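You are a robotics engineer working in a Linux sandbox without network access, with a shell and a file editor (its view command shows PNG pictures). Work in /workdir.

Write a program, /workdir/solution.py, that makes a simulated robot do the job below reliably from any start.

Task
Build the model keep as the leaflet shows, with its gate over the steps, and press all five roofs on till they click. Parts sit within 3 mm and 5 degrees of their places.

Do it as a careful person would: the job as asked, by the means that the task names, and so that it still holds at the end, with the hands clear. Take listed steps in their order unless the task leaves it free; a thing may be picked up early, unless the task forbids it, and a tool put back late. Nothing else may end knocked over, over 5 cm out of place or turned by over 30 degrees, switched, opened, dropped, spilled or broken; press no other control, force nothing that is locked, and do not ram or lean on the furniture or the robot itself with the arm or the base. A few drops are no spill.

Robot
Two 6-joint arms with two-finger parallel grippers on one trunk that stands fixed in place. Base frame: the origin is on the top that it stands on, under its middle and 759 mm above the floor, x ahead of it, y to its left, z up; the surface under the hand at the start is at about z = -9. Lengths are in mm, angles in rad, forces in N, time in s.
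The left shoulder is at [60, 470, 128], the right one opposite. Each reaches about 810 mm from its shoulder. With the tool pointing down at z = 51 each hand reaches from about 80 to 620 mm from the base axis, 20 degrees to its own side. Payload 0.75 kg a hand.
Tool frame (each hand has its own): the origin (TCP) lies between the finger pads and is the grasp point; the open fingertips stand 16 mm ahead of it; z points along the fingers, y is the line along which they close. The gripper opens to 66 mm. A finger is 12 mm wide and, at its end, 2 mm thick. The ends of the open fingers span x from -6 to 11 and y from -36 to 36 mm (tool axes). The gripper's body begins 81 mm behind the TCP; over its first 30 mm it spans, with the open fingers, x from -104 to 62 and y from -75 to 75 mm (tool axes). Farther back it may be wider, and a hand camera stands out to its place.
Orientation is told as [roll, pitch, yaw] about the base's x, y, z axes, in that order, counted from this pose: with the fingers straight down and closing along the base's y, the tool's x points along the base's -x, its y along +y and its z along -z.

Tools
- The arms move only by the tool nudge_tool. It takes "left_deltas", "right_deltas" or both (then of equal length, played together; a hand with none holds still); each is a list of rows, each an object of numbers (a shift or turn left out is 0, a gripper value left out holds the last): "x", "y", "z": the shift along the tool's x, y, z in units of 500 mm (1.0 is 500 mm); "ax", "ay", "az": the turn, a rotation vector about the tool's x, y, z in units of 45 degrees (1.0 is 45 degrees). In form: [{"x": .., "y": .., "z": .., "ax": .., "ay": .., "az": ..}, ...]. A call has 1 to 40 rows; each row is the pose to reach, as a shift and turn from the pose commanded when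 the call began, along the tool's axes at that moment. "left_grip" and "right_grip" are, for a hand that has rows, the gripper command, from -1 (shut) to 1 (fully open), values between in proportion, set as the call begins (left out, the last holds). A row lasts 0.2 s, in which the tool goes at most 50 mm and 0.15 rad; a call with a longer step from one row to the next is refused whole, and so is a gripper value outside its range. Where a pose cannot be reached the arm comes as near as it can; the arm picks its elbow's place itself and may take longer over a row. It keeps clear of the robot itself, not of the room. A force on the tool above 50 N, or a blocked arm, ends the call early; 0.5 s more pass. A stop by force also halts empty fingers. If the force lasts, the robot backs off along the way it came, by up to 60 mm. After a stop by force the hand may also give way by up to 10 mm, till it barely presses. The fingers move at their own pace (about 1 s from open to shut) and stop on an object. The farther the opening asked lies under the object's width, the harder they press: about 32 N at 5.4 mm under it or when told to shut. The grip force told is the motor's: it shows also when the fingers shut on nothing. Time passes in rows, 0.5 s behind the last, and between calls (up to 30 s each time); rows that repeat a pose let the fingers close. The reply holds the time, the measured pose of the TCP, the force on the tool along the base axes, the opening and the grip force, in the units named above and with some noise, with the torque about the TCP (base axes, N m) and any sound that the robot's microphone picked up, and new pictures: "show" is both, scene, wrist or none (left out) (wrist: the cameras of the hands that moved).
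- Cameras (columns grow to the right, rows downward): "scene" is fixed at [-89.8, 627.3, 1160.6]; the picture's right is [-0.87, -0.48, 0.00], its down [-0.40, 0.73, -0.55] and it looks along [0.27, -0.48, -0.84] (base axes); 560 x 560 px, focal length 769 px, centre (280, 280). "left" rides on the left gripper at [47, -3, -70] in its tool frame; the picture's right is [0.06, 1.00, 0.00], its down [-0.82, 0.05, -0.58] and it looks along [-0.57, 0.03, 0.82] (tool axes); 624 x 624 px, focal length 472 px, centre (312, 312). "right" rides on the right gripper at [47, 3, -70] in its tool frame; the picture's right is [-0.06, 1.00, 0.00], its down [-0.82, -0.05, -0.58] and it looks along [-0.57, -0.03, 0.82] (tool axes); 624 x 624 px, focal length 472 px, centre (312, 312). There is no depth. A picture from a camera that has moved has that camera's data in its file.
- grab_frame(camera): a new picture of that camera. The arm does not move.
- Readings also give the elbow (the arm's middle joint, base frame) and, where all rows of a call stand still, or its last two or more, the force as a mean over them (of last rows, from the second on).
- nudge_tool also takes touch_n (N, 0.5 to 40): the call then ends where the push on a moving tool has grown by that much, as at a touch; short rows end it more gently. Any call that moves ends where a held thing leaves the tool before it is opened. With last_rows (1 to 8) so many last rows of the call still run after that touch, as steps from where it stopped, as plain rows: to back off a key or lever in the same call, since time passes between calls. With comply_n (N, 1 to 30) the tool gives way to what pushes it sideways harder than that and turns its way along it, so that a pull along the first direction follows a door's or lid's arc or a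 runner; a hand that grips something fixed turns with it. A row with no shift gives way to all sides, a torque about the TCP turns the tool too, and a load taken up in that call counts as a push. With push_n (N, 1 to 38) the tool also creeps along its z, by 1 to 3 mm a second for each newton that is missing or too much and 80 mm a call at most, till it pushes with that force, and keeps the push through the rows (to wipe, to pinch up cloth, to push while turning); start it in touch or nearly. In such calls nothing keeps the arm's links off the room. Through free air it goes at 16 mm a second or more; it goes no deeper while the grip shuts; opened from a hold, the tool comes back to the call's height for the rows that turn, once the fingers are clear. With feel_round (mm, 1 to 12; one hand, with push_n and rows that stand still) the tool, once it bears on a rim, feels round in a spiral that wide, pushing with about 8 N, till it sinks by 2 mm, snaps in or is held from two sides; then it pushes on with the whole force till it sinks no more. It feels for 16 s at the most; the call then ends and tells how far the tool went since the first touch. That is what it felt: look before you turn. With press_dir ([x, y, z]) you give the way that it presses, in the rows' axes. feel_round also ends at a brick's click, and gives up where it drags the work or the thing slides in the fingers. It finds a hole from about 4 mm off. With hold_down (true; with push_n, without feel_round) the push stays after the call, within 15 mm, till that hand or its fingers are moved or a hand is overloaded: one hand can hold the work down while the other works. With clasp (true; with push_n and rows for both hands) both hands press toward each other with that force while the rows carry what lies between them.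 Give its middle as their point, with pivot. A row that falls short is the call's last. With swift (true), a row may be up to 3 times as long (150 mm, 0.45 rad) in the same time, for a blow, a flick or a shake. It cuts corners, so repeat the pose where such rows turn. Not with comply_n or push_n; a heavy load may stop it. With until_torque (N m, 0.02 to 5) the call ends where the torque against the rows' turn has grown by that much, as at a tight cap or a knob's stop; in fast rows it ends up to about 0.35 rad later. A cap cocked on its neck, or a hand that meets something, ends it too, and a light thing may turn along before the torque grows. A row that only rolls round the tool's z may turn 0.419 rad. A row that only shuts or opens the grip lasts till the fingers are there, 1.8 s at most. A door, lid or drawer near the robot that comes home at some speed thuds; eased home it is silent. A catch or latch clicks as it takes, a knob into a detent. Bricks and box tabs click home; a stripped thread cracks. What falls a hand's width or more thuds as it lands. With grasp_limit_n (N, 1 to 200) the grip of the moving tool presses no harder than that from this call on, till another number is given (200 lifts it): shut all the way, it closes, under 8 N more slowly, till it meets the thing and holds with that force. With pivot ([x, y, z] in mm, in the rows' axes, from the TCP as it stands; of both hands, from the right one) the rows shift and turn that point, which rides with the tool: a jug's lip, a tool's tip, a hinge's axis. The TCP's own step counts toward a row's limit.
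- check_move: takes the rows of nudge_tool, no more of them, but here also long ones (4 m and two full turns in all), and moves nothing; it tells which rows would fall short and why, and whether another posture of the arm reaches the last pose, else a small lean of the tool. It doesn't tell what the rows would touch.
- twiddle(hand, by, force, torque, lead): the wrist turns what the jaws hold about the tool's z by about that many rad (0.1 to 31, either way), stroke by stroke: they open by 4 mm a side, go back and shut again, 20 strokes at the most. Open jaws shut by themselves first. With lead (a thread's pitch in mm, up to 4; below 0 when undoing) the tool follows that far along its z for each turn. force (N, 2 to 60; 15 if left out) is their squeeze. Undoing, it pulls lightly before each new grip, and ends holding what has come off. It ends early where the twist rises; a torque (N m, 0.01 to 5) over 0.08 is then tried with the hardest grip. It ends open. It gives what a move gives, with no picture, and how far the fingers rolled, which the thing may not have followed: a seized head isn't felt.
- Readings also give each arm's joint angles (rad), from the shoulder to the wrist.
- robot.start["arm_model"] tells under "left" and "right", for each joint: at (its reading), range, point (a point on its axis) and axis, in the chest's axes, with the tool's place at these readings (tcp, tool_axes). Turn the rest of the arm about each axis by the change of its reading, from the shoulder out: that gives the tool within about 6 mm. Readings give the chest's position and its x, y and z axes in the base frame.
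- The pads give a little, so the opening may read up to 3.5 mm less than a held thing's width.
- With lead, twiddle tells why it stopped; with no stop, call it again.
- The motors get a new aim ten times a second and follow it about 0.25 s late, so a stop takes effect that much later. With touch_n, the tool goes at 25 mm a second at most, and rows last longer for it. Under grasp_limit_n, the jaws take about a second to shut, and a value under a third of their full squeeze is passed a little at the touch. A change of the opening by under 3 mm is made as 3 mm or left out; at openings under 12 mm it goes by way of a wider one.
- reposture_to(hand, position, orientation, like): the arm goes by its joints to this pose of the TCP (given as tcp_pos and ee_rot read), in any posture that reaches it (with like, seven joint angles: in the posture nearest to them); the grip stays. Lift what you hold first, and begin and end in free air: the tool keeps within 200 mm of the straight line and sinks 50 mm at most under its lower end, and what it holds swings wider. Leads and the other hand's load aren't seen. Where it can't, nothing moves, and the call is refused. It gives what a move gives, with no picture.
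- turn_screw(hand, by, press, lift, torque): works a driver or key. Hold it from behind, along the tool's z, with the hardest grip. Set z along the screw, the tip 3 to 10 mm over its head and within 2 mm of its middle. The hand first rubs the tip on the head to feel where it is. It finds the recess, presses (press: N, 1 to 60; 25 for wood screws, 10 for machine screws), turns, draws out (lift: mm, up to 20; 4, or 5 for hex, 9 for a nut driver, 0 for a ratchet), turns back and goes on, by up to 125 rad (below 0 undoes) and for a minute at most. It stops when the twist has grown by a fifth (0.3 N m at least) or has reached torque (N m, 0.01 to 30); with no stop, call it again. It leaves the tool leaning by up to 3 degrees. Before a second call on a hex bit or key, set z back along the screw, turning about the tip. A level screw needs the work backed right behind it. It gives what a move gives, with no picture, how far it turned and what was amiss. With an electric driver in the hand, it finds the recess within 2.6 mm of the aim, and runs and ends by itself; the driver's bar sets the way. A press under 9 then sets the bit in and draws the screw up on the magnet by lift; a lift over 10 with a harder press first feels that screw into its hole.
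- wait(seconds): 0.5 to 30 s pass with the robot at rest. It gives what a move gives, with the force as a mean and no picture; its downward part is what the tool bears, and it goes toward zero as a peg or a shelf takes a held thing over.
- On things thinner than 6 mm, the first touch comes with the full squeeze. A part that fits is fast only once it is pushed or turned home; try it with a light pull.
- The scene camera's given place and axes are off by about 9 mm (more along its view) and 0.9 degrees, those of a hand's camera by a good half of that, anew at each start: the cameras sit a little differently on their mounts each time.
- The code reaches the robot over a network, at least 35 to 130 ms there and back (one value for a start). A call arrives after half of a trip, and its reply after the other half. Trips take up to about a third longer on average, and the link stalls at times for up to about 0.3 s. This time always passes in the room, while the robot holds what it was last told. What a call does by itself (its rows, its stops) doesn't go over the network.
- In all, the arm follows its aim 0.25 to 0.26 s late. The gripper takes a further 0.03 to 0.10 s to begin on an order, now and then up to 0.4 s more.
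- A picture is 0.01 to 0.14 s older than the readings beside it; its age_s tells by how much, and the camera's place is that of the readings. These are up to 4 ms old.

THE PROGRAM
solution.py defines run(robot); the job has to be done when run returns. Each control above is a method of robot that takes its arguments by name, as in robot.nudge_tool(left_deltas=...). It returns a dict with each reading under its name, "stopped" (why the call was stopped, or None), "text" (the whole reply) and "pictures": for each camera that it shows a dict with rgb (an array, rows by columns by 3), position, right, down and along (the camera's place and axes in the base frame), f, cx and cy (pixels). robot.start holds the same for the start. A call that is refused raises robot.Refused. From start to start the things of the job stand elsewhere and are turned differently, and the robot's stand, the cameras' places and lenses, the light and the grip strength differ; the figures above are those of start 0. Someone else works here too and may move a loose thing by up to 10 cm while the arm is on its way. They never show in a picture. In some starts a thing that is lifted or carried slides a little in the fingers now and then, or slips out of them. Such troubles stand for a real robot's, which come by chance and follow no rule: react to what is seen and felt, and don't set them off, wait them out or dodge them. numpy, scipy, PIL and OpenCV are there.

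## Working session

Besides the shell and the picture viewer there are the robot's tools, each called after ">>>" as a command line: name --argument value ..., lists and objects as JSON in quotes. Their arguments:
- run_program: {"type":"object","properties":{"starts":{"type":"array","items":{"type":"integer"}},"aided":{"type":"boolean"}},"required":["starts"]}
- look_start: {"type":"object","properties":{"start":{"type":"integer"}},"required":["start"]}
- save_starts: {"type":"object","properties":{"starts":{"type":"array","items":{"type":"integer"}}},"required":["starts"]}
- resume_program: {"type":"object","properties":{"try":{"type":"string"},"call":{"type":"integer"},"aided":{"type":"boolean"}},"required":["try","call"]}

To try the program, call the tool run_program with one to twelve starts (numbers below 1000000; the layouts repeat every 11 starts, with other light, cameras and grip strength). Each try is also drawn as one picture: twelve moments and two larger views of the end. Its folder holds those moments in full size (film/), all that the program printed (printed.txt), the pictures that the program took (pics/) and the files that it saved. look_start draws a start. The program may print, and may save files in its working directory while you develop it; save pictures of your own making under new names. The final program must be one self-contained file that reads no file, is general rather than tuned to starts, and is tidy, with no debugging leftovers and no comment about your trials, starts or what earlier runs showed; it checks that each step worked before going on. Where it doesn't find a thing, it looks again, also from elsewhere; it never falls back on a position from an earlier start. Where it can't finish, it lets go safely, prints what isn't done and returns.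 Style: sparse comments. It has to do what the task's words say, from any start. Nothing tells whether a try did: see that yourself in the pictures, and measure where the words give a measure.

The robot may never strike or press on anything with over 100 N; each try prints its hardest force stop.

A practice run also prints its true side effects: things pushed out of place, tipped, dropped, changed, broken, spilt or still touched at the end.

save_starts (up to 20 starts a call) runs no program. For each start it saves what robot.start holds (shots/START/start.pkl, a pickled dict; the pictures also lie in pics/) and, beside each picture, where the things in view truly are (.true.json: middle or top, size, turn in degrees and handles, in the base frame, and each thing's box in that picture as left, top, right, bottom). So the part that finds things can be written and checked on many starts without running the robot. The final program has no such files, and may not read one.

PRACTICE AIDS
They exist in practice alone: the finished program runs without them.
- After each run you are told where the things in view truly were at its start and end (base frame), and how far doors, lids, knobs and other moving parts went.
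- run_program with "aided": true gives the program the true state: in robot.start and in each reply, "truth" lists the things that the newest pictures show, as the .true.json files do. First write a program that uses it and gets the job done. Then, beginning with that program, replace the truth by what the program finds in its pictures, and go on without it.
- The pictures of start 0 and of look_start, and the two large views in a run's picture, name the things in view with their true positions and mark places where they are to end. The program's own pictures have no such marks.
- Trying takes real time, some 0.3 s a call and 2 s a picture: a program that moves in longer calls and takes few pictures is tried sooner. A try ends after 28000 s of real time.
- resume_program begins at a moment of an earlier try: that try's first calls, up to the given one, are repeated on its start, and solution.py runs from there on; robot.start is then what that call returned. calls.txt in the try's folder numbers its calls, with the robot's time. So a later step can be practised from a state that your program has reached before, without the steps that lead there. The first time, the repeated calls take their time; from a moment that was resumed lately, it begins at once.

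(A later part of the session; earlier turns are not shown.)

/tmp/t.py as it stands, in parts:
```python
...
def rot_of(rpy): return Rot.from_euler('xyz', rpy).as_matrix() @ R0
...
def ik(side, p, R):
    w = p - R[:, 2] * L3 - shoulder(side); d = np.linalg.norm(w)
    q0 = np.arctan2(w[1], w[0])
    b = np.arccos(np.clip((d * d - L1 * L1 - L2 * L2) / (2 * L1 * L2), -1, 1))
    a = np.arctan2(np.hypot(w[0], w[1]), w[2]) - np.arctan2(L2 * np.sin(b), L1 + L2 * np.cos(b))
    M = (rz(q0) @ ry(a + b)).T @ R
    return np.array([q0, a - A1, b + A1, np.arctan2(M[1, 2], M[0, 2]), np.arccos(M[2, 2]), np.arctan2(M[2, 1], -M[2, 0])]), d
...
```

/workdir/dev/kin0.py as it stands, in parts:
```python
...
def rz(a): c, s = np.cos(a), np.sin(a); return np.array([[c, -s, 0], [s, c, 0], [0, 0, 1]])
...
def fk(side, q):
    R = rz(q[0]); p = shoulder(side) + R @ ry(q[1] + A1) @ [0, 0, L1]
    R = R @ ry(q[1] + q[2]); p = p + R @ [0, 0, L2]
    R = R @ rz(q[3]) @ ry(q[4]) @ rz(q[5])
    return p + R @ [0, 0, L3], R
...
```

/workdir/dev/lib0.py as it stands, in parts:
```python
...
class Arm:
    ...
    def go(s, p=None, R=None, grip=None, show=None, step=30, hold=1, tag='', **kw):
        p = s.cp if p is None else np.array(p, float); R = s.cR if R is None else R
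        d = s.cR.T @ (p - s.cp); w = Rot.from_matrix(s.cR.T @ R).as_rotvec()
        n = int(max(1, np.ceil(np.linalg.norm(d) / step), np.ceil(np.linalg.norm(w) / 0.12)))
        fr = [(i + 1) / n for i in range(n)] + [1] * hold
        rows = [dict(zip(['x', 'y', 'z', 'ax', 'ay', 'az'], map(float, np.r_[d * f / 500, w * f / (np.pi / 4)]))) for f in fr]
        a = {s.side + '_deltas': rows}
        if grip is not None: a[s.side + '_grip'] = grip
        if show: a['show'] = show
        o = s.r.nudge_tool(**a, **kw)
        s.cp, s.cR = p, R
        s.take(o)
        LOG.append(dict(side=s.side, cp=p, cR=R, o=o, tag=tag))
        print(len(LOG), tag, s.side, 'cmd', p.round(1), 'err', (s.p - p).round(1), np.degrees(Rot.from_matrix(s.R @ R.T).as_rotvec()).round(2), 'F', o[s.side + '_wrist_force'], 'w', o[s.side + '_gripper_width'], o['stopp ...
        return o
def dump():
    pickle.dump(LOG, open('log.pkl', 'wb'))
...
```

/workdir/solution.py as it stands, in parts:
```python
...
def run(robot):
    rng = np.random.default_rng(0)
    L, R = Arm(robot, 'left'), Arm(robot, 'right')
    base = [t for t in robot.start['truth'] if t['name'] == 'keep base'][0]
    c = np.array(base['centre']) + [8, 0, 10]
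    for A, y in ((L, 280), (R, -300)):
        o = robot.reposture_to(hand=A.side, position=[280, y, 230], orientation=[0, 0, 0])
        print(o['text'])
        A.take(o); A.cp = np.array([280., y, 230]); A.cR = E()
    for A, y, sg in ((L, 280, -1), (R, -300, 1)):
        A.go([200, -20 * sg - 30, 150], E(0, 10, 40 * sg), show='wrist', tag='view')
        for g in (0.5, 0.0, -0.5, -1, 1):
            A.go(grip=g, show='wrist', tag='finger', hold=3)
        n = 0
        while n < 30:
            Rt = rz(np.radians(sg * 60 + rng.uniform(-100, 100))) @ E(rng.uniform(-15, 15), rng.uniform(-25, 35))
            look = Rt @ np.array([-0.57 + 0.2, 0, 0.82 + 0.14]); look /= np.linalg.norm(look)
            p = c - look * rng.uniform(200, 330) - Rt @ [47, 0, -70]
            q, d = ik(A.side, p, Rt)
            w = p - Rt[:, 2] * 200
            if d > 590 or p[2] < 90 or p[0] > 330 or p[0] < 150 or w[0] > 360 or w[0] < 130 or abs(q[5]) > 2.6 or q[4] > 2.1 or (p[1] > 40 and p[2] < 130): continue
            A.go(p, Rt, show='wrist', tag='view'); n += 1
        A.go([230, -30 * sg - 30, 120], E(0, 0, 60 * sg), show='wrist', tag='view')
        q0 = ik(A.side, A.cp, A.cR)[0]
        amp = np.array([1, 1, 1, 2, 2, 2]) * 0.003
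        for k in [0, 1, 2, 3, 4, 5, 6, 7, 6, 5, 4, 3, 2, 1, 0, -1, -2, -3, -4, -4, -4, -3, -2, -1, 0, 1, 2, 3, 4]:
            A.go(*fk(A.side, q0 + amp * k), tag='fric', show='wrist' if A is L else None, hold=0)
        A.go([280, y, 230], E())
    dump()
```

>>> run_program --starts '[0,2]' --aided true

```text
start 0: the program ran to its end; ended at 233 s after 136 calls; force stops 0; side effects: none; picture: runs/004_start0/film.png
truly, at the start (base frame, mm): keep base middle [278.0, -55.0, 1.0], turned -98.0 degrees; corner tower middle [467.0, 325.0, 47.0], turned -93.0 degrees; corner tower middle [464.0, 262.0, 47.0], turned -93.0 degrees; corner tower middle [461.0, 200.0, 47.0], turned -93.0 degrees; corner tower middle [458.0, 138.0, 47.0], turned -93.0 degrees; gate wall middle [359.0, 297.0, 23.0], turned -93.0 degrees; battlement middle [311.0, 299.0, 6.0], turned -93.0 degrees; window wall middle [353.0, 176.0, 23.0], turned -93.0 degrees; battlement middle [305.0, 178.0, 6.0], turned -93.0 degrees; window wall middle [406.0, 295.0, 23.0], turned -93.0 degrees; battlement middle [266.0, 301.0, 6.0], turned -93.0 degrees; window wall middle [400.0, 174.0, 23.0], turned -93.0 degrees; plank deck middle [369.0, -282.0, 5.0], turned -95.0 degrees; beacon tower middle [399.0, -411.0, 32.0], turned -95.0 degrees; model flag middle [264.0, -412.0, 27.0], turned -95.0 degrees; small roof middle [225.0, -217.0, 13.0], turned -95.0 degrees
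truly, at the end (base frame, mm): keep base middle [281.0, -95.0, 1.0], turned -102.0 degrees; corner tower middle [467.0, 325.0, 47.0], turned -93.0 degrees; corner tower middle [464.0, 262.0, 47.0], turned -93.0 degrees; corner tower middle [461.0, 200.0, 47.0], turned -93.0 degrees; corner tower middle [458.0, 138.0, 47.0], turned -93.0 degrees; gate wall middle [359.0, 297.0, 23.0], turned -93.0 degrees; battlement middle [311.0, 299.0, 6.0], turned -93.0 degrees; window wall middle [353.0, 176.0, 23.0], turned -93.0 degrees; battlement middle [305.0, 178.0, 6.0], turned -93.0 degrees; window wall middle [406.0, 295.0, 23.0], turned -93.0 degrees; battlement middle [266.0, 301.0, 6.0], turned -93.0 degrees; window wall middle [400.0, 174.0, 23.0], turned -93.0 degrees; battlement middle [260.0, 181.0, 6.0], turned -93.0 degrees; plank deck middle [368.0, -286.0, 5.0], turned -96.0 degrees; beacon tower middle [398.0, -416.0, 32.0], turned -96.0 degrees; model flag middle [263.0, -417.0, 27.0], turned -96.0 degrees
.1 -170.    53.9] [  2.46  -6.56 -27.46] F [5.2, 2.2, 8.2] w 65.9 None t 216.7
116 fric right cmd [220.7 -62.9 113.5] err [  49.7 -171.4   52. ] [  2.04  -5.95 -27.28] F [4.0, 1.5, 6.3] w 65.9 None t 217.4
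117 fric right cmd [223.8 -61.9 115.7] err [  49.4 -173.5   50.6] [  1.84  -6.2  -27.  ] F [3.3, 2.4, 3.6] w 65.9 None t 218.2
118 fric right cmd [226.9 -60.9 117.8] err [  47.8 -174.7   48.9] [  1.54  -5.89 -27.05] F [4.6, 3.3, 3.5] w 65.9 None t 219.0
119 fric right cmd [230. -60. 120.] err [  46.7 -176.    46.9] [  1.31  -5.69 -26.82] F [3.4, 2.2, 2.0] w 65.9 None t 219.7
120 fric right cmd [233.1 -59.1 122.2] err [  45.  -178.7   45.8] [  0.75  -5.33 -26.48] F [3.1, 2.2, 0.2] w 65.9 None t 220.5
121 fric right cmd [236.2 -58.2 124.5] err [  44.6 -180.8   44.5] [  0.68  -5.04 -26.49] F [2.1, 1.3, -1.0] w 65.9 None t 221.3
122 fric right cmd [239.3 -57.3 126.8] err [  44.8 -183.1   44.1] [  0.32  -5.25 -26.53] F [0.9, -1.4, -1.8] w 65.9 None t 222.0
123 fric right cmd [242.3 -56.5 129.1] err [  42.9 -183.9   44.4] [  0.26  -4.96 -26.53] F [-0.4, 0.1, -3.4] w 65.9 None t 222.9
124 fric right cmd [242.3 -56.5 129.1] err [  43.2 -184.    44.5] [  0.35  -4.95 -26.3 ] F [-1.3, -0.9, -2.6] w 65.9 None t 223.6
125 fric right cmd [242.3 -56.5 129.1] err [  43.2 -184.    44.5] [  0.35  -4.95 -26.3 ] F [0.8, 0.1, -2.7] w 65.9 None t 224.4
126 fric right cmd [239.3 -57.3 126.8] err [  45.6 -182.8   46.7] [  0.79  -5.52 -26.25] F [1.6, 0.4, -2.3] w 65.9 None t 225.2
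127 fric right cmd [236.2 -58.2 124.5] err [  47.7 -181.6   48.7] [  1.1   -5.88 -26.35] F [2.2, 0.1, -0.7] w 65.9 None t 225.9
128 fric right cmd [233.1 -59.1 122.2] err [  49.3 -180.4   50.7] [  1.48  -6.25 -26.63] F [1.2, -0.3, 0.9] w 65.9 None t 226.7
129 fric right cmd [230. -60. 120.] err [  51.  -178.8   52.6] [  1.83  -6.57 -26.74] F [1.9, -0.9, 3.0] w 65.9 None t 227.5
130 fric right cmd [226.9 -60.9 117.8] err [  52.5 -177.2   54.8] [  2.3   -6.69 -26.96] F [3.7, 0.3, 4.2] w 65.9 None t 228.2
131 fric right cmd [223.8 -61.9 115.7] err [  53.5 -175.2   56.3] [  2.82  -6.76 -27.24] F [3.1, -1.9, 5.4] w 65.9 None t 229.1
132 fric right cmd [220.7 -62.9 113.5] err [  55.2 -173.4   57.6] [  3.11  -7.09 -27.36] F [2.9, -3.1, 8.4] w 65.9 None t 229.8
133 fric right cmd [217.7 -63.9 111.5] err [  56.3 -171.6   59.1] [  3.35  -7.3  -27.71] F [2.8, -2.3, 10.1] w 65.9 None t 230.6
134  right cmd [ 280. -300.  230.] err [ -76.8 -175.1   38. ] [  2.13  -5.12 -25.98] F [0.1, 0.5, -2.1] w 65.9 None t 233.4

start 2: the program ran to its end; ended at 237 s after 136 calls; force stops 0; side effects: none; picture: runs/004_start2/film.png
truly, at the start (base frame, mm): keep base middle [303.0, -37.0, 2.0], turned -91.0 degrees; corner tower middle [477.0, 324.0, 53.0], turned -103.0 degrees; corner tower middle [461.0, 256.0, 53.0], turned -103.0 degrees; corner tower middle [445.0, 189.0, 53.0], turned -103.0 degrees; corner tower middle [429.0, 121.0, 53.0], turned -103.0 degrees; gate wall middle [353.0, 316.0, 26.0], turned -103.0 degrees; battlement middle [302.0, 328.0, 7.0], turned -103.0 degrees; window wall middle [322.0, 185.0, 26.0], turned -103.0 degrees; battlement middle [271.0, 197.0, 7.0], turned -103.0 degrees; window wall middle [404.0, 304.0, 26.0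], turned -103.0 degrees; battlement middle [253.0, 340.0, 7.0], turned -103.0 degrees; window wall middle [373.0, 173.0, 26.0], turned -103.0 degrees; battlement middle [222.0, 209.0, 7.0], turned -103.0 degrees; plank deck middle [380.0, -262.0, 6.0], turned -84.0 degrees; beacon tower middle [442.0, -396.0, 36.0], turned -84.0 degrees; model flag middle [295.0, -427.0, 31.0], turned -84.0 degrees
truly, at the end (base frame, mm): keep base middle [303.0, -37.0, 2.0], turned -91.0 degrees; corner tower middle [477.0, 324.0, 53.0], turned -103.0 degrees; corner tower middle [461.0, 256.0, 53.0], turned -103.0 degrees; corner tower middle [445.0, 189.0, 53.0], turned -103.0 degrees; corner tower middle [429.0, 121.0, 53.0], turned -103.0 degrees; gate wall middle [353.0, 316.0, 26.0], turned -103.0 degrees; battlement middle [302.0, 328.0, 7.0], turned -103.0 degrees; window wall middle [322.0, 185.0, 26.0], turned -103.0 degrees; battlement middle [271.0, 197.0, 7.0], turned -103.0 degrees; window wall middle [404.0, 304.0, 26.0], turned -103.0 degrees; battlement middle [253.0, 340.0, 7.0], turned -103.0 degrees; window wall middle [373.0, 173.0, 26.0], turned -103.0 degrees; battlement middle [222.0, 209.0, 7.0], turned -103.0 degrees; plank deck middle [380.0, -262.0, 6.0], turned -84.0 degrees; beacon tower middle [442.0, -396.0, 36.0], turned -84.0 degrees; model flag middle [295.0, -427.0, 31.0], turned -84.0 degrees
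19.4
115 fric right cmd [217.7 -63.9 111.5] err [139.2 -56.2 -17.3] [-24.98 -32.64 129.83] F [1.0, 0.2, -1.7] w 66.1 None t 220.2
116 fric right cmd [220.7 -62.9 113.5] err [130.9 -57.  -21.3] [-24.99 -31.86 130.28] F [0.2, 0.5, -1.9] w 66.1 None t 220.9
117 fric right cmd [223.8 -61.9 115.7] err [124.6 -58.5 -24.6] [-24.92 -31.54 129.88] F [1.3, 0.1, -2.2] w 66.1 None t 221.7
118 fric right cmd [226.9 -60.9 117.8] err [117.7 -58.6 -27.4] [-24.67 -31.13 129.99] F [0.1, -1.7, -3.5] w 66.1 None t 222.5
119 fric right cmd [230. -60. 120.] err [110.  -57.8 -28.9] [-24.83 -31.28 130.1 ] F [-0.9, -0.6, -2.3] w 66.1 None t 223.5
120 fric right cmd [233.1 -59.1 122.2] err [104.4 -58.4 -29.2] [-24.85 -30.99 130.27] F [0.2, -0.4, -3.3] w 66.1 None t 224.3
121 fric right cmd [236.2 -58.2 124.5] err [ 97.9 -57.7 -29.5] [-24.77 -31.67 129.99] F [1.4, 0.5, -3.1] w 66.1 None t 225.1
122 fric right cmd [239.3 -57.3 126.8] err [ 90.7 -58.6 -31.3] [-24.71 -31.23 130.08] F [0.4, 0.2, -3.2] w 66.1 None t 226.1
123 fric right cmd [242.3 -56.5 129.1] err [ 84.5 -58.3 -32.3] [-24.8  -30.96 130.15] F [-1.2, -0.9, -3.4] w 66.1 None t 226.8
124 fric right cmd [242.3 -56.5 129.1] err [ 84.4 -58.3 -32.3] [-24.71 -31.08 130.17] F [-0.2, 0.0, -2.7] w 66.1 None t 227.6
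125 fric right cmd [242.3 -56.5 129.1] err [ 84.4 -58.3 -32.3] [-24.71 -31.08 130.17] F [0.3, -1.1, -2.6] w 66.1 None t 228.4
126 fric right cmd [239.3 -57.3 126.8] err [ 90.3 -56.  -28.2] [-24.84 -31.61 130.79] F [0.4, 0.8, -1.8] w 66.1 None t 229.2
127 fric right cmd [236.2 -58.2 124.5] err [ 95.6 -54.5 -24.6] [-24.82 -31.9  130.71] F [-0.1, 0.0, 0.6] w 66.1 None t 230.0
128 fric right cmd [233.1 -59.1 122.2] err [102.7 -52.  -19.6] [-25.06 -32.95 130.56] F [1.1, 2.3, 0.7] w 66.1 None t 230.8
129 fric right cmd [230. -60. 120.] err [108.9 -51.6 -16.6] [-24.69 -33.24 130.32] F [1.0, 1.4, 0.6] w 66.1 None t 231.6
130 fric right cmd [226.9 -60.9 117.8] err [116.3 -51.8 -13.4] [-24.79 -33.39 130.61] F [-0.2, 1.4, 1.1] w 66.1 None t 232.3
131 fric right cmd [223.8 -61.9 115.7] err [122.5 -51.7 -11.1] [-25.02 -33.59 130.36] F [0.6, 1.4, 1.7] w 66.1 None t 233.1
132 fric right cmd [220.7 -62.9 113.5] err [129.3 -51.8  -9.7] [-24.9  -33.43 130.77] F [0.7, 0.8, 2.0] w 66.1 None t 233.9
133 fric right cmd [217.7 -63.9 111.5] err [136.4 -51.3  -8.5] [-24.99 -33.68 130.12] F [0.5, 0.8, 2.1] w 66.1 None t 234.7
134  right cmd [ 280. -300.  230.] err [115.4 326.6  63.6] [-27.56 -32.07 135.17] F [-1.5, -3.0, -1.4] w 66.1 None t 237.4
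```

```bash
cd /workdir; ls -la --time-style=full-iso runs/*/log.pkl
```

```text
-rw-r--r-- 1 agent agent  37323825 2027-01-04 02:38:56.716971099 +0000 runs/003_start0/log.pkl
-rw-r--r-- 1 agent agent 120935481 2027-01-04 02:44:28.716981364 +0000 runs/004_start0/log.pkl
-rw-r--r-- 1 agent agent 120935359 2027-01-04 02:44:10.928980814 +0000 runs/004_start2/log.pkl
```

```bash
cd /workdir; df -h . | tail -1; cat dev/lib0.py dev/kin0.py > /tmp/t.py; cat >> /tmp/t.py <<'E'
np.set_printoptions(suppress=True,linewidth=200)
for st in (0,2):
  L=pickle.load(open(f'runs/004_start{st}/log.pkl','rb'))
  ks=set(L[0]['o'])|{"right joints allow a turn about the tool's z of"}
  n=0
  for i,e in enumerate(L):
    x={k:v for k,v in e['o'].items() if k not in ks}
    if x and n<4: print(st,i+1,e['side'],x, e['o'][e['side']+'_joint angles']); n+=1
  for i,e in enumerate(L):
    if e['side']=='left' and (e['tag']=='fric' or i<12) and st==0:
      sd=e['side'];o=e['o']
      qc=ik(sd,e['cp'],e['cR'])[0]; q=ik(sd,np.array(o[sd+'_tcp_pos']),rot_of(o[sd+'_ee_rot']))[0]
      print(i+1,(qc*1000).round(0),((q-qc)*1000).round(1),o[sd+'_gripper_width'])
E
python3 /tmp/t.py; head -5 runs/004_start0/printed.txt; grep -n "right_tcp" -A1 runs/004_start0/printed.txt | tail -2
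```

```text
/dev/vda        252G  1.9G   80G   3% /
0 2 left {'left_mean force': [-2.38, 7.5, -2.0], 'right_mean force': [2.11, 2.68, 1.36]} [1.246, 0.665, 0.0, 0.878, 0.091, 1.772, 0.571]
0 3 left {'left_mean force': [-0.18, 0.72, 0.38], 'right_mean force': [2.45, 2.68, 1.63]} [1.246, 0.665, 0.0, 0.876, 0.091, 1.768, 0.571]
0 4 left {'left_mean force': [-1.9, 5.4, -1.26], 'right_mean force': [2.28, 2.69, 1.52]} [1.246, 0.665, 0.0, 0.878, 0.094, 1.772, 0.569]
0 5 left {'left_mean force': [-1.98, 5.06, -1.14], 'right_mean force': [2.58, 2.74, 1.4]} [1.246, 0.665, 0.0, 0.878, 0.094, 1.772, 0.565]
1 [-1251.   653.   862.   -93.  1774.  -565.] [ 4.  10.1 18.8  3.8 -5.9 -7.5] 65.9
2 [-1251.   653.   862.   -93.  1774.  -565.] [ 3.9 11.  16.2  3.  -4.6 -6.9] 50.0
3 [-1251.   653.   862.   -93.  1774.  -565.] [  4.   10.6  17.4   1.3 -10.2  -7.1] 33.1
4 [-1251.   653.   862.   -93.  1774.  -565.] [ 3.6 12.  14.9 -0.6 -1.9 -6. ] 16.9
5 [-1251.   653.   862.   -93.  1774.  -565.] [ 3.6 11.4 15.7 -1.1 -3.7 -2. ] 0.0
6 [-1251.   653.   862.   -93.  1774.  -565.] [ 3.8 12.5 14.5  1.7 -7.8 -1.4] 65.5
7 [-1279.   319.  1596.   209.   857.  -793.] [ 8.  31.9  1.8 -6.9  2.5 11.7] 65.5
8 [ -990.   583.  1033.  -394.  1420. -1192.] [-6.   1.8 28.2  5.7 -6.2  5.7] 65.5
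9 [-1196.   696.   725.   153.  1663.  1150.] [  5.6  28.3  22.6  -6.2 -13.2  -8.4] 65.5
10 [-1266.   244.  1421.   180.  1254.   102.] [ 3.9 33.2 -5.3  1.3  6.   4.1] 65.5
11 [-1361.   749.   714.   426.  1668.  1217.] [  4.1  11.6  15.7  -4.9   0.  -11.9] 65.5
12 [-1263.   481.  1201.    77.  1225. -1537.] [ 1.6 34.1  7.5 -0.  -3.2  7.2] 65.5
38 [-1224.   526.  1171.     0.  1444.  -177.] [  -11.5   -71.8   730.   1492.9 -1040.4  1105.5] 65.9
39 [-1221.   529.  1174.     6.  1450.  -171.] [  -14.8   -68.    722.9  1524.  -1046.1  1072.1] 65.9
40 [-1218.   532.  1177.    12.  1456.  -165.] [  -18.7   -59.5   707.8  1546.9 -1051.6  1045.7] 65.9
41 [-1215.   535.  1180.    18.  1462.  -159.] [  -23.6   -53.5   694.6  1562.6 -1052.   1022.1] 65.9
42 [-1212.   538.  1183.    24.  1468.  -153.] [  -26.8   -47.8   684.4  1597.5 -1057.9   985. ] 65.9
43 [-1209.   541.  1186.    30.  1474.  -147.] [  -31.    -41.5   672.1  1636.9 -1062.1   933.6] 65.9
44 [-1206.   544.  1189.    36.  1480.  -141.] [  -35.4   -34.9   663.8  1661.4 -1061.4   901.8] 65.9
45 [-1203.   547.  1192.    42.  1486.  -135.] [  -37.2   -31.2   652.3  1674.  -1066.5   883.2] 65.9
46 [-1206.   544.  1189.    36.  1480.  -141.] [  -36.8   -27.6   655.2  1665.  -1059.8   894.2] 65.9
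47 [-1209.   541.  1186.    30.  1474.  -147.] [  -37.7   -23.8   656.7  1634.1 -1059.1   930.9] 65.9
48 [-1212.   538.  1183.    24.  1468.  -153.] [  -37.9   -22.3   666.   1625.9 -1061.7   943.9] 65.9
49 [-1215.   535.  1180.    18.  1462.  -159.] [  -43.9   -28.4   675.4  1579.  -1060.   1002.7] 65.5
50 [-1218.   532.  1177.    12.  1456.  -165.] [  -42.2   -30.9   681.7  1565.2 -1055.3  1027.2] 65.5
51 [-1221.   529.  1174.     6.  1450.  -171.] [  -39.1   -37.5   702.1  1565.1 -1049.   1034.7] 65.5
52 [-1224.   526.  1171.     0.  1444.  -177.] [  -36.2   -46.7   709.5  1515.6 -1044.3  1087.3] 65.5
53 [-1227.   523.  1168.    -6.  1438.  -183.] [  -33.1   -53.4   726.   1493.3 -1040.5  1112. ] 65.5
54 [-1230.   520.  1165.   -12.  1432.  -189.] [  -30.4   -59.    736.5  1459.1 -1035.5  1151.7] 65.5
55 [-1233.   517.  1162.   -18.  1426.  -195.] [  -26.7   -64.9   745.8  1425.  -1028.5  1195.7] 65.5
56 [-1236.   514.  1159.   -24.  1420.  -201.] [  -24.3   -73.7   758.8  1393.5 -1024.5  1235.6] 65.5
57 [-1236.   514.  1159.   -24.  1420.  -201.] [  -24.7   -73.8   758.8  1390.3 -1023.4  1236.6] 65.5
58 [-1236.   514.  1159.   -24.  1420.  -201.] [  -24.7   -73.8   758.8  1390.3 -1023.4  1236.6] 65.5
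59 [-1233.   517.  1162.   -18.  1426.  -195.] [  -26.7   -76.8   756.   1413.3 -1031.3  1210.3] 65.5
60 [-1230.   520.  1165.   -12.  1432.  -189.] [  -30.1   -79.4   751.3  1436.7 -1038.9  1186.8] 65.5
61 [-1227.   523.  1168.    -6.  1438.  -183.] [  -32.6   -80.3   738.7  1471.3 -1046.3  1144.8] 65.5
62 [-1224.   526.  1171.     0.  1444.  -177.] [  -35.6   -74.4   727.4  1496.2 -1051.7  1113.4] 65.5
63 [-1221.   529.  1174.     6.  1450.  -171.] [  -39.4   -66.4   711.   1529.2 -1051.9  1069. ] 65.5
64 [-1218.   532.  1177.    12.  1456.  -165.] [  -42.5   -59.8   701.8  1565.  -1058.9  1029. ] 65.5
65 [-1215.   535.  1180.    18.  1462.  -159.] [  -46.2   -52.8   686.2  1571.7 -1059.1  1013.3] 65.5
66 [-1212.   538.  1183.    24.  1468.  -153.] [  -49.    -44.9   670.3  1597.6 -1064.6   983.3] 65.5
2 2 left {'left_mean force': [-2.64, 7.65, -1.82], 'right_mean force': [2.49, 2.89, 1.82]} [1.248, 0.658, 0.0, 0.887, 0.089, 1.77, 0.569]
2 3 left {'left_mean force': [-2.05, 6.46, -1.49], 'right_mean force': [2.61, 2.72, 1.8]} [1.248, 0.658, 0.0, 0.887, 0.089, 1.77, 0.565]
2 4 left {'left_mean force': [-2.28, 5.93, -1.49], 'right_mean force': [2.33, 2.58, 1.7]} [1.248, 0.658, 0.0, 0.887, 0.089, 1.77, 0.564]
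2 5 left {'left_mean force': [-1.71, 5.39, -0.83], 'right_mean force': [2.54, 2.47, 1.73]} [1.248, 0.658, 0.0, 0.887, 0.089, 1.77, 0.564]
time: 1.6
left_tcp_pos: [279.8, 277.7, 224.5]
left_ee_rot: [0.012, 0.018, 0.0]
left_wrist_force: [2.4, -2.6, 1.4]
left_ft_torque: [-0.01, 0.04, 0.07]
29:right_tcp_pos: [280.3, -298.0, 225.4]
30-right_ee_rot: [-0.012, 0.014, 0.001]
```

```bash
cd /workdir; cat dev/lib0.py dev/kin0.py > /tmp/t.py; cat >> /tmp/t.py <<'E'
np.set_printoptions(suppress=True,linewidth=200)
for st in (0,2):
  L=pickle.load(open(f'runs/004_start{st}/log.pkl','rb'))
  ks=set(L[1]['o'])|{"right joints allow a turn about the tool's z of"}
  prev=0
  for i,e in enumerate(L):
    x={k:v for k,v in e['o'].items() if k not in ks}
    sd=e['side'];o=e['o']
    qc=ik(sd,e['cp'],e['cR'])[0]; q=ik(sd,np.array(o[sd+'_tcp_pos']),rot_of(o[sd+'_ee_rot']))[0]
    err=np.abs(q-qc).max()
    if x or (err>0.05 and prev<0.05): print(st,i+1,e['side'],x, qc.round(2), q.round(2))
    prev=err
E
python3 /tmp/t.py | cut -c1-330; cat runs/004_start0/calls.txt | sed -n 1,20p | tr '\n' ';'
```

```text
0 17 left {'left hand out of reach, approached as far as the arm can': 'row 14 (row 14: joint 6 at its end (1 is at the shoulder); short by 4.0 mm and 0.14 rad)'} [-0.95  0.55  1.16 -0.49  1.29 -1.35] [-1.14  0.41  1.45 -0.03  0.83  3.06]
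0 18 left {'left hand out of reach, approached as far as the arm can': 'row 1 (row 1: joint 6 at its end (1 is at the shoulder); short by 6.0 mm and 0.105 rad)'} [-1.29 -0.02  1.81  0.22  0.95 -0.05] [-1.14  0.41  1.45 -0.02  0.84  3.06]
0 27 left {'left hand out of reach, approached as far as the arm can': 'row 4 (row 4: joint 6 at its end (1 is at the shoulder); short by 8.0 mm and 0.052 rad)'} [-1.08  0.53  1.03 -0.02  1.4   1.48] [-1.43  0.39  1.89  0.98  0.42  3.06]
0 31 left {'left hand out of reach, approached as far as the arm can': 'row 10 (row 10: joint 4 at its end (1 is at the shoulder); short by 4.0 mm and 0.122 rad)'} [-1.33  0.6   0.71  0.36  1.76  1.15] [-1.24  0.11  2.27  3.01  0.1   0.78]
0 36 left {'left hand out of reach, approached as far as the arm can': "row 3 (row 3: the arm can't take that pose from this posture; short by 5.0 mm and 0.035 rad)"} [-1.36  0.4   1.32  0.27  1.26 -0.7 ] [-1.1   0.34  1.97 -0.11  0.13  2.31]
0 67 left {'left hand out of reach, approached as far as the arm can': 'row 10 (row 10: the arm is stretched; short by 11.0 mm and 0.035 rad)'} [-0.71 -0.23  1.81  0.    1.56 -0.71] [-1.33  0.83  0.29  0.46  1.32  1.23]
0 68 right {'right hand out of reach, approached as far as the arm can': 'row 4 (row 4: the arm would meet the other arm; short by 15.0 mm and 0.035 rad)'} [1.21 0.41 1.27 0.09 1.61 0.51] [ 0.9  -0.08  1.78  0.02  1.53  0.67]
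2 27 left {'left hand out of reach, approached as far as the arm can': 'row 11 (row 11: joint 5 at its end (1 is at the shoulder); short by 3.0 mm and 0.122 rad)'} [-0.95  0.53  0.85 -0.36  1.65 -1.31] [-1.04  0.82  0.27 -0.11  2.12 -0.12]
2 67 left {'left hand out of reach, approached as far as the arm can': 'row 9 (row 9: the arm is stretched; short by 24.0 mm and 0.087 rad)'} [-0.71 -0.23  1.81  0.    1.56 -0.71] [-0.68  0.79  0.3   0.05  1.8   0.79]
2 98 right {'right hand out of reach, approached as far as the arm can': 'row 16 (row 16: joint 6 at its end (1 is at the shoulder); short by 2.0 mm and 0.105 rad)'} [0.95 0.32 1.22 0.26 1.48 1.63] [ 1.12  0.22  1.44 -0.13  1.14 -3.05]
2 99 right {'right hand out of reach, approached as far as the arm can': 'row 1 (row 1: joint 6 at its end (1 is at the shoulder); short by 11.0 mm and 0.105 rad)'} [0.98 0.64 0.8  0.2  1.81 1.3 ] [ 1.12  0.22  1.45 -0.13  1.14 -3.05]
2 100 right {'right hand out of reach, approached as far as the arm can': 'row 1 (row 1: joint 6 at its end (1 is at the shoulder); short by 6.0 mm and 0.105 rad)'} [ 0.84 -0.04  1.78  0.16  1.13 -0.97] [ 1.12  0.22  1.45 -0.13  1.14 -3.05]
2 102 right {'right hand out of reach, approached as far as the arm can': 'row 5 (row 5: joint 6 at its end (1 is at the shoulder); short by 9.0 mm and 0.052 rad)'} [ 1.22  0.51  1.05 -0.32  1.68 -0.74] [ 1.09 -0.08  2.2  -0.28  0.29 -3.05]
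2 134 right {'right hand out of reach, approached as far as the arm can': 'row 10 (row 10: the arm is stretched; short by 26.0 mm and 0.087 rad)'} [ 0.66 -0.27  1.85  0.    1.56  0.66] [ 1.07  0.75  0.29 -0.29  1.61 -1.46]
1 1.6 s reposture_to;2 2.9 s reposture_to;3 5.8 s nudge_tool;4 7.4 s nudge_tool;5 9.0 s nudge_tool;6 10.9 s nudge_tool;7 12.5 s nudge_tool;8 14.7 s nudge_tool;9 16.6 s nudge_tool;10 19.2 s nudge_tool;11 24.4 s nudge_tool;12 26.7 s nudge_tool;13 29.7 s nudge_tool;14 35.3 s nudge_tool;15 38.7 s nudge_tool;16 40.2 s nudge_tool;17 41.8 s nudge_tool;18 44.4 s nudge_tool;19 47.7 s nudge_tool;20 48.5 s nudge_tool;
```

```bash
cd /workdir; cat dev/lib0.py dev/kin0.py > dev/base0.py; cat > /tmp/t.py <<'E'
import sys; sys.path.insert(0,'dev')
from base0 import *
import cv2
L=pickle.load(open(f'runs/004_start2/log.pkl','rb'))
s=200/180; yaw=np.radians(-1); c=np.array([303+9.5,-37,13])
ims=[]
for i in (8,10,12,74,76,80):
    e=L[i]; p=e['o']['pictures'][e['side']]
    g=(np.arange(600)-299.5)/2.5
    X,Y=np.meshgrid(-g,-g,indexing='ij')
    P=np.stack([X,Y,0*X],-1)*s@rz(yaw).T+c-p['position']
    u=P@p['right']/(P@p['along'])*p['f']+p['cx']; v=P@p['down']/(P@p['along'])*p['f']+p['cy']
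    ims.append(cv2.remap(p['rgb'],u.astype('f4'),v.astype('f4'),1))
cv2.imwrite('pics/a.png',np.vstack([np.hstack(ims[:3]),np.hstack(ims[3:])])[...,::-1])
ims=[L[i]['o']['pictures']['left']['rgb'][::-1,::-1] for i in (2,3,4)]
cv2.imwrite('pics/b.png',np.hstack(ims)[...,::-1])
E
python3 /tmp/t.py
```

```text
(no output)
```

View /workdir/pics/a.png

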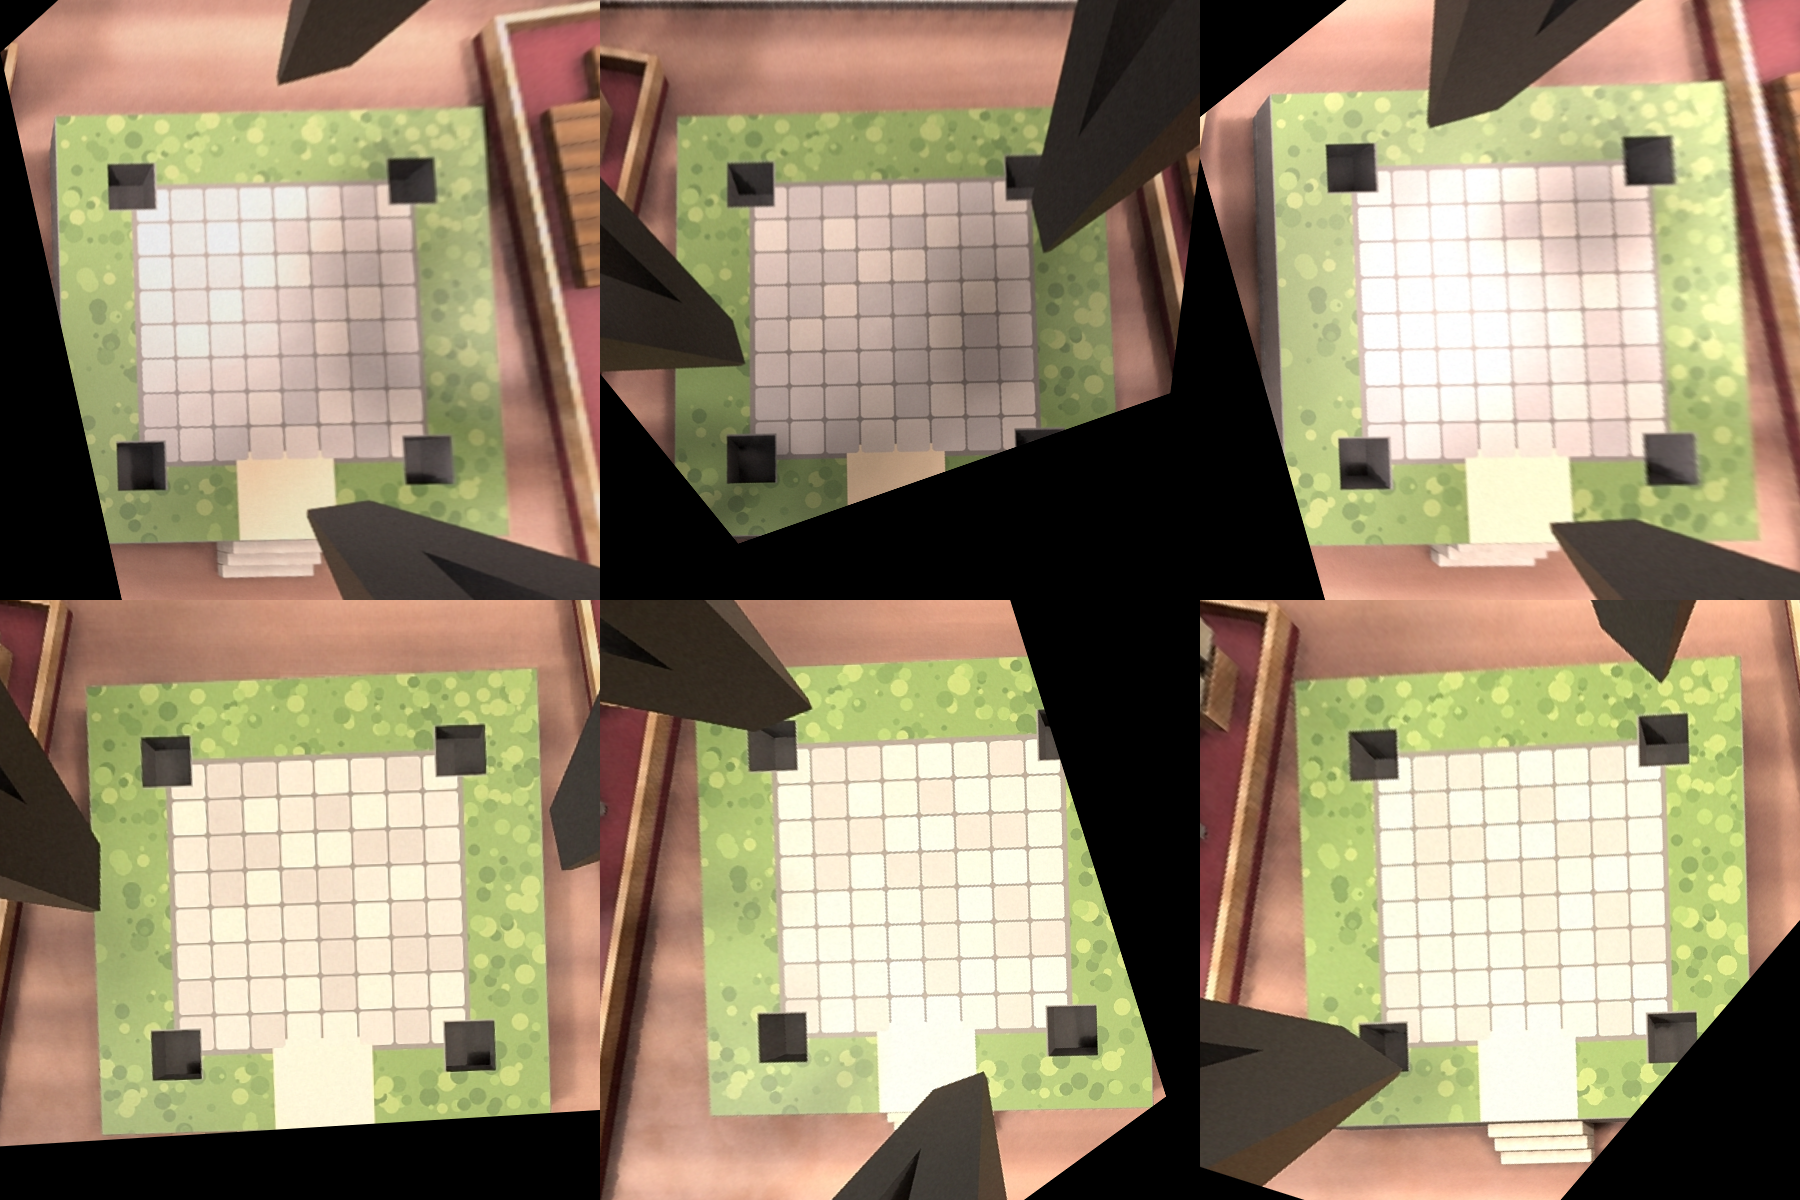

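View /workdir/pics/b.png

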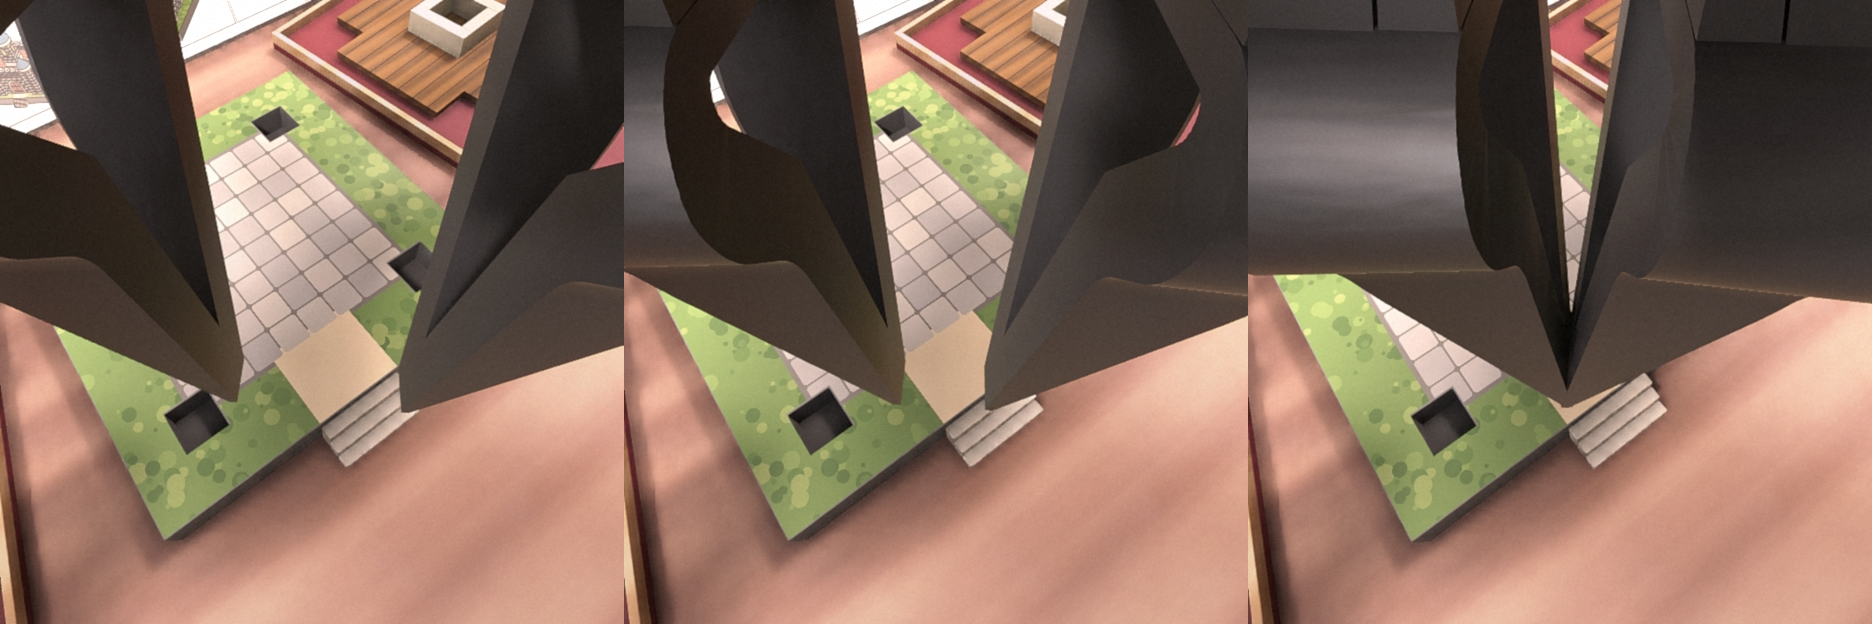

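```bash
cd /workdir; cat > dev/cal.py <<'E'
import sys; sys.path.insert(0,'dev')
from base0 import *
import cv2
from scipy.optimize import least_squares
np.set_printoptions(suppress=True,linewidth=200,precision=3)
def edges(g):
    a,h,t=g  # socket centre, half, tile pitch
    P=[];N=[];K=[]
    for k in range(4):
        R=rz(k*np.pi/2)
        for y in np.arange(-86,87,4):
            if k==2 and abs(y)<24: continue
            P.append(R@[90,y,0]);N.append(R@[1,0,0]);K.append(0)
        for j in range(4):
            Q=rz(j*np.pi/2)
            for y in np.arange(-7.5,8,2.5):
                P.append(R@([a,a,0]+Q@[h,y,0]));N.append(R@Q@[1,0,0]);K.append(1)
    for k in range(2):
        R=rz(k*np.pi/2)
        for i in range(-3,4):
            for j in np.arange(-3.5,4):
                for d in(-2.5,2.5):
                    P.append(R@[i*t,j*14+d,0]);N.append(R@[1,0,0]);K.append(2)
    return np.array(P),np.array(N),np.array(K)
def proj(X,x,I):
    C=X@Rot.from_rotvec(x[:3]).as_matrix().T+x[3:]
    n=C[:,:2]/C[:,2:]; r2=(n**2).sum(1,keepdims=True)
    return n*(1+I[3]*r2)*I[0]+I[1:3]
def measure(im,x,I,g,R,use):
    P,N,K=edges(g); u=proj(P,x,I); t=proj(P+np.cross([0,0,1],N)*.1,x,I)-u; t/=np.linalg.norm(t,axis=1,keepdims=True)
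    n=np.c_[t[:,1],-t[:,0]]; n*=np.sign(((proj(P+N*.1,x,I)-u)*n).sum(1))[:,None]
    d=np.arange(-R-3,R+3.01,.5)
    pr=0
    for k in(-2,-1,0,1,2):
        q=(u+k*t)[:,None]+d[:,None]*n[:,None]
        pr=pr+cv2.remap(im,q[...,0].astype('f4'),q[...,1].astype('f4'),cv2.INTER_CUBIC)/5
    gr=pr[:,7:-5]-pr[:,5:-7]; ri=(pr[:,10:-2]+pr[:,2:-10])/2-pr[:,6:-6]; d=d[6:-6]
    S=np.where(K[:,None]==0,np.linalg.norm(gr,axis=2) if R<5 else -(gr@[-1,2,-1]),np.where(K[:,None]==1,gr.mean(2),ri.mean(2)))
    j=S[:,1:-1].argmax(1)+1; i=np.arange(len(j)); a,b,c=S[i,j-1],S[i,j],S[i,j+1]
    off=d[j]+.25*(a-c)/np.minimum(a-2*b+c,-1e-6)
    ok=(b>3)&(b>=a)&(b>=c)&(u>5).all(1)&(u<618).all(1)&np.isin(K,use)
    ui=np.clip(u,0,623).astype(int); ok&=~FM[ui[:,1],ui[:,0]]
    return ok,u+n*off[:,None],n
def res(x,I,g,m):
    ok,q,n=m; return ((proj(EG(g)[ok],x,I)-q[ok])*n[ok]).sum(1)
_c={}
def EG(g):
    k=tuple(g)
    if k not in _c:_c[k]=edges(g)[0]
    return _c[k]
if __name__=='__main__':
  run=sys.argv[1]
  L=pickle.load(open(f'runs/{run}/log.pkl','rb')); out=[]
  for side in('left','right'):
    V=[(i,e) for i,e in enumerate(L) if e['side']==side and e['o'].get('pictures') and e['o'][side+'_gripper_width']>60]
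    mx=np.percentile(np.array([e['o']['pictures'][side]['rgb'].mean(2) for i,e in V]),60,axis=0)
    FM=cv2.dilate((mx<95).astype('u1'),np.ones((13,13)))>0
    I=np.array([472.4,311.5,311.5,0]); g=np.array([58,9.6,14.2]); D=[]
    for i,e in V:
        p=e['o']['pictures'][side]; b=[t for t in e['o']['truth'] if t['name']=='keep base'][0]
        s=(b['size'][0]+b['size'][1])/377; Rb=rz(np.radians(b['yaw']+90)); c=np.array(b['centre'])+Rb@[8.5*s,0,10.4*s]
        Rc=np.array([p['right'],p['down'],p['along']])
        x=np.r_[Rot.from_matrix(Rc@Rb).as_rotvec(),Rc@(c-p['position'])/s]
        im=cv2.GaussianBlur(p['rgb'].astype('f4'),(0,0),.7)
        try:
          for R,use in((30,[0,1]),(25,[0,1]),(12,[0,1]),(6,[0,1]),(3,[0,1,2]),(2,[0,1,2])):
            m=measure(im,x,I,g,R,use); x=least_squares(res,x,args=(I,g,m),loss='cauchy',f_scale=R/4).x
        except Exception as ex: continue
        r=res(x,I,g,m)
        if m[0].sum()>230 and np.median(abs(r))<.5: D.append([i,x,m,im,s,Rb,c])
    for it in range(2):
        def F(z): return np.concatenate([res(z[7+6*k:13+6*k],z[:4],z[4:7],d[2]) for k,d in enumerate(D)])
        z=np.concatenate([I,g]+[d[1] for d in D]); z=least_squares(F,z,loss='cauchy',f_scale=.4,x_scale='jac',max_nfev=12).x
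        I,g=z[:4],z[4:7]; r=F(z)
        for k,d in enumerate(D): d[1]=z[7+6*k:13+6*k]; d[2]=measure(d[3],d[1],I,g,2,[0,1,2])
    print(side,len(D),len(V),'I',I,'g',g,'mad',np.median(abs(r)))
    for i,x,m,im,s,Rb,c in D:
        o={k:v for k,v in L[i]['o'].items() if k!='pictures'}
        out.append(dict(i=i,side=side,x=x,s=s,Rb=Rb,c=c,o=o,cp=L[i]['cp'],cR=L[i]['cR'],tag=L[i]['tag'],cam={k:v for k,v in L[i]['o']['pictures'][side].items() if k!='rgb'}))
  pickle.dump(out,open(f'runs/{run}/cal.pkl','wb'))
E
export OMP_NUM_THREADS=1 OPENBLAS_NUM_THREADS=1; python3 dev/cal.py 004_start2 & python3 dev/cal.py 004_start0; wait
python3 - <<'E'
s=open('dev/lib0.py').read()
s=s.replace("""        a = {s.side + '_deltas': rows}""","""        if np.linalg.norm(w) > 0.3:
            qa, qb = ik(s.side, s.cp, s.cR)[0], ik(s.side, p, R)[0]
            n = int(min(38, max(n, np.ceil((np.abs(qb - qa)[[0, 3, 4, 5]].sum()) / 0.12))))
            PP = [fk(s.side, qa + (qb - qa) * f) for f in [(i + 1) / n for i in range(n)] + [1] * hold]
            rows = [dict(zip(['x', 'y', 'z', 'ax', 'ay', 'az'], map(float, np.r_[s.cR.T @ (a - s.cp) / 500, Rot.from_matrix(s.cR.T @ b).as_rotvec() / (np.pi / 4)]))) for a, b in PP]
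        a = {s.side + '_deltas': rows}""")
open('dev/lib0.py','w').write(s)
t=open('solution.py').read()
open('solution.py','w').write(s+open('dev/kin0.py').read()+t[t.index('def run'):].replace("abs(q[5]) > 2.6","abs(q[5]) > 2.2").replace("show='wrist' if A is L else None","show='wrist'"))
E
```

```text
left 24 62 I [468.589 311.22  311.465  -0.004] g [58.692  9.841 14.359] mad 0.09564247917304199
right 9 33 I [468.184 311.691 310.102  -0.011] g [58.685  9.78  14.358] mad 0.08764463949062437
left 60 62 I [467.599 311.157 313.289  -0.01 ] g [58.708  9.787 14.352] mad 0.10860315870592054
right 30 33 I [471.016 311.262 311.468  -0.   ] g [58.8    9.889 14.388] mad 0.06790031228985563
```

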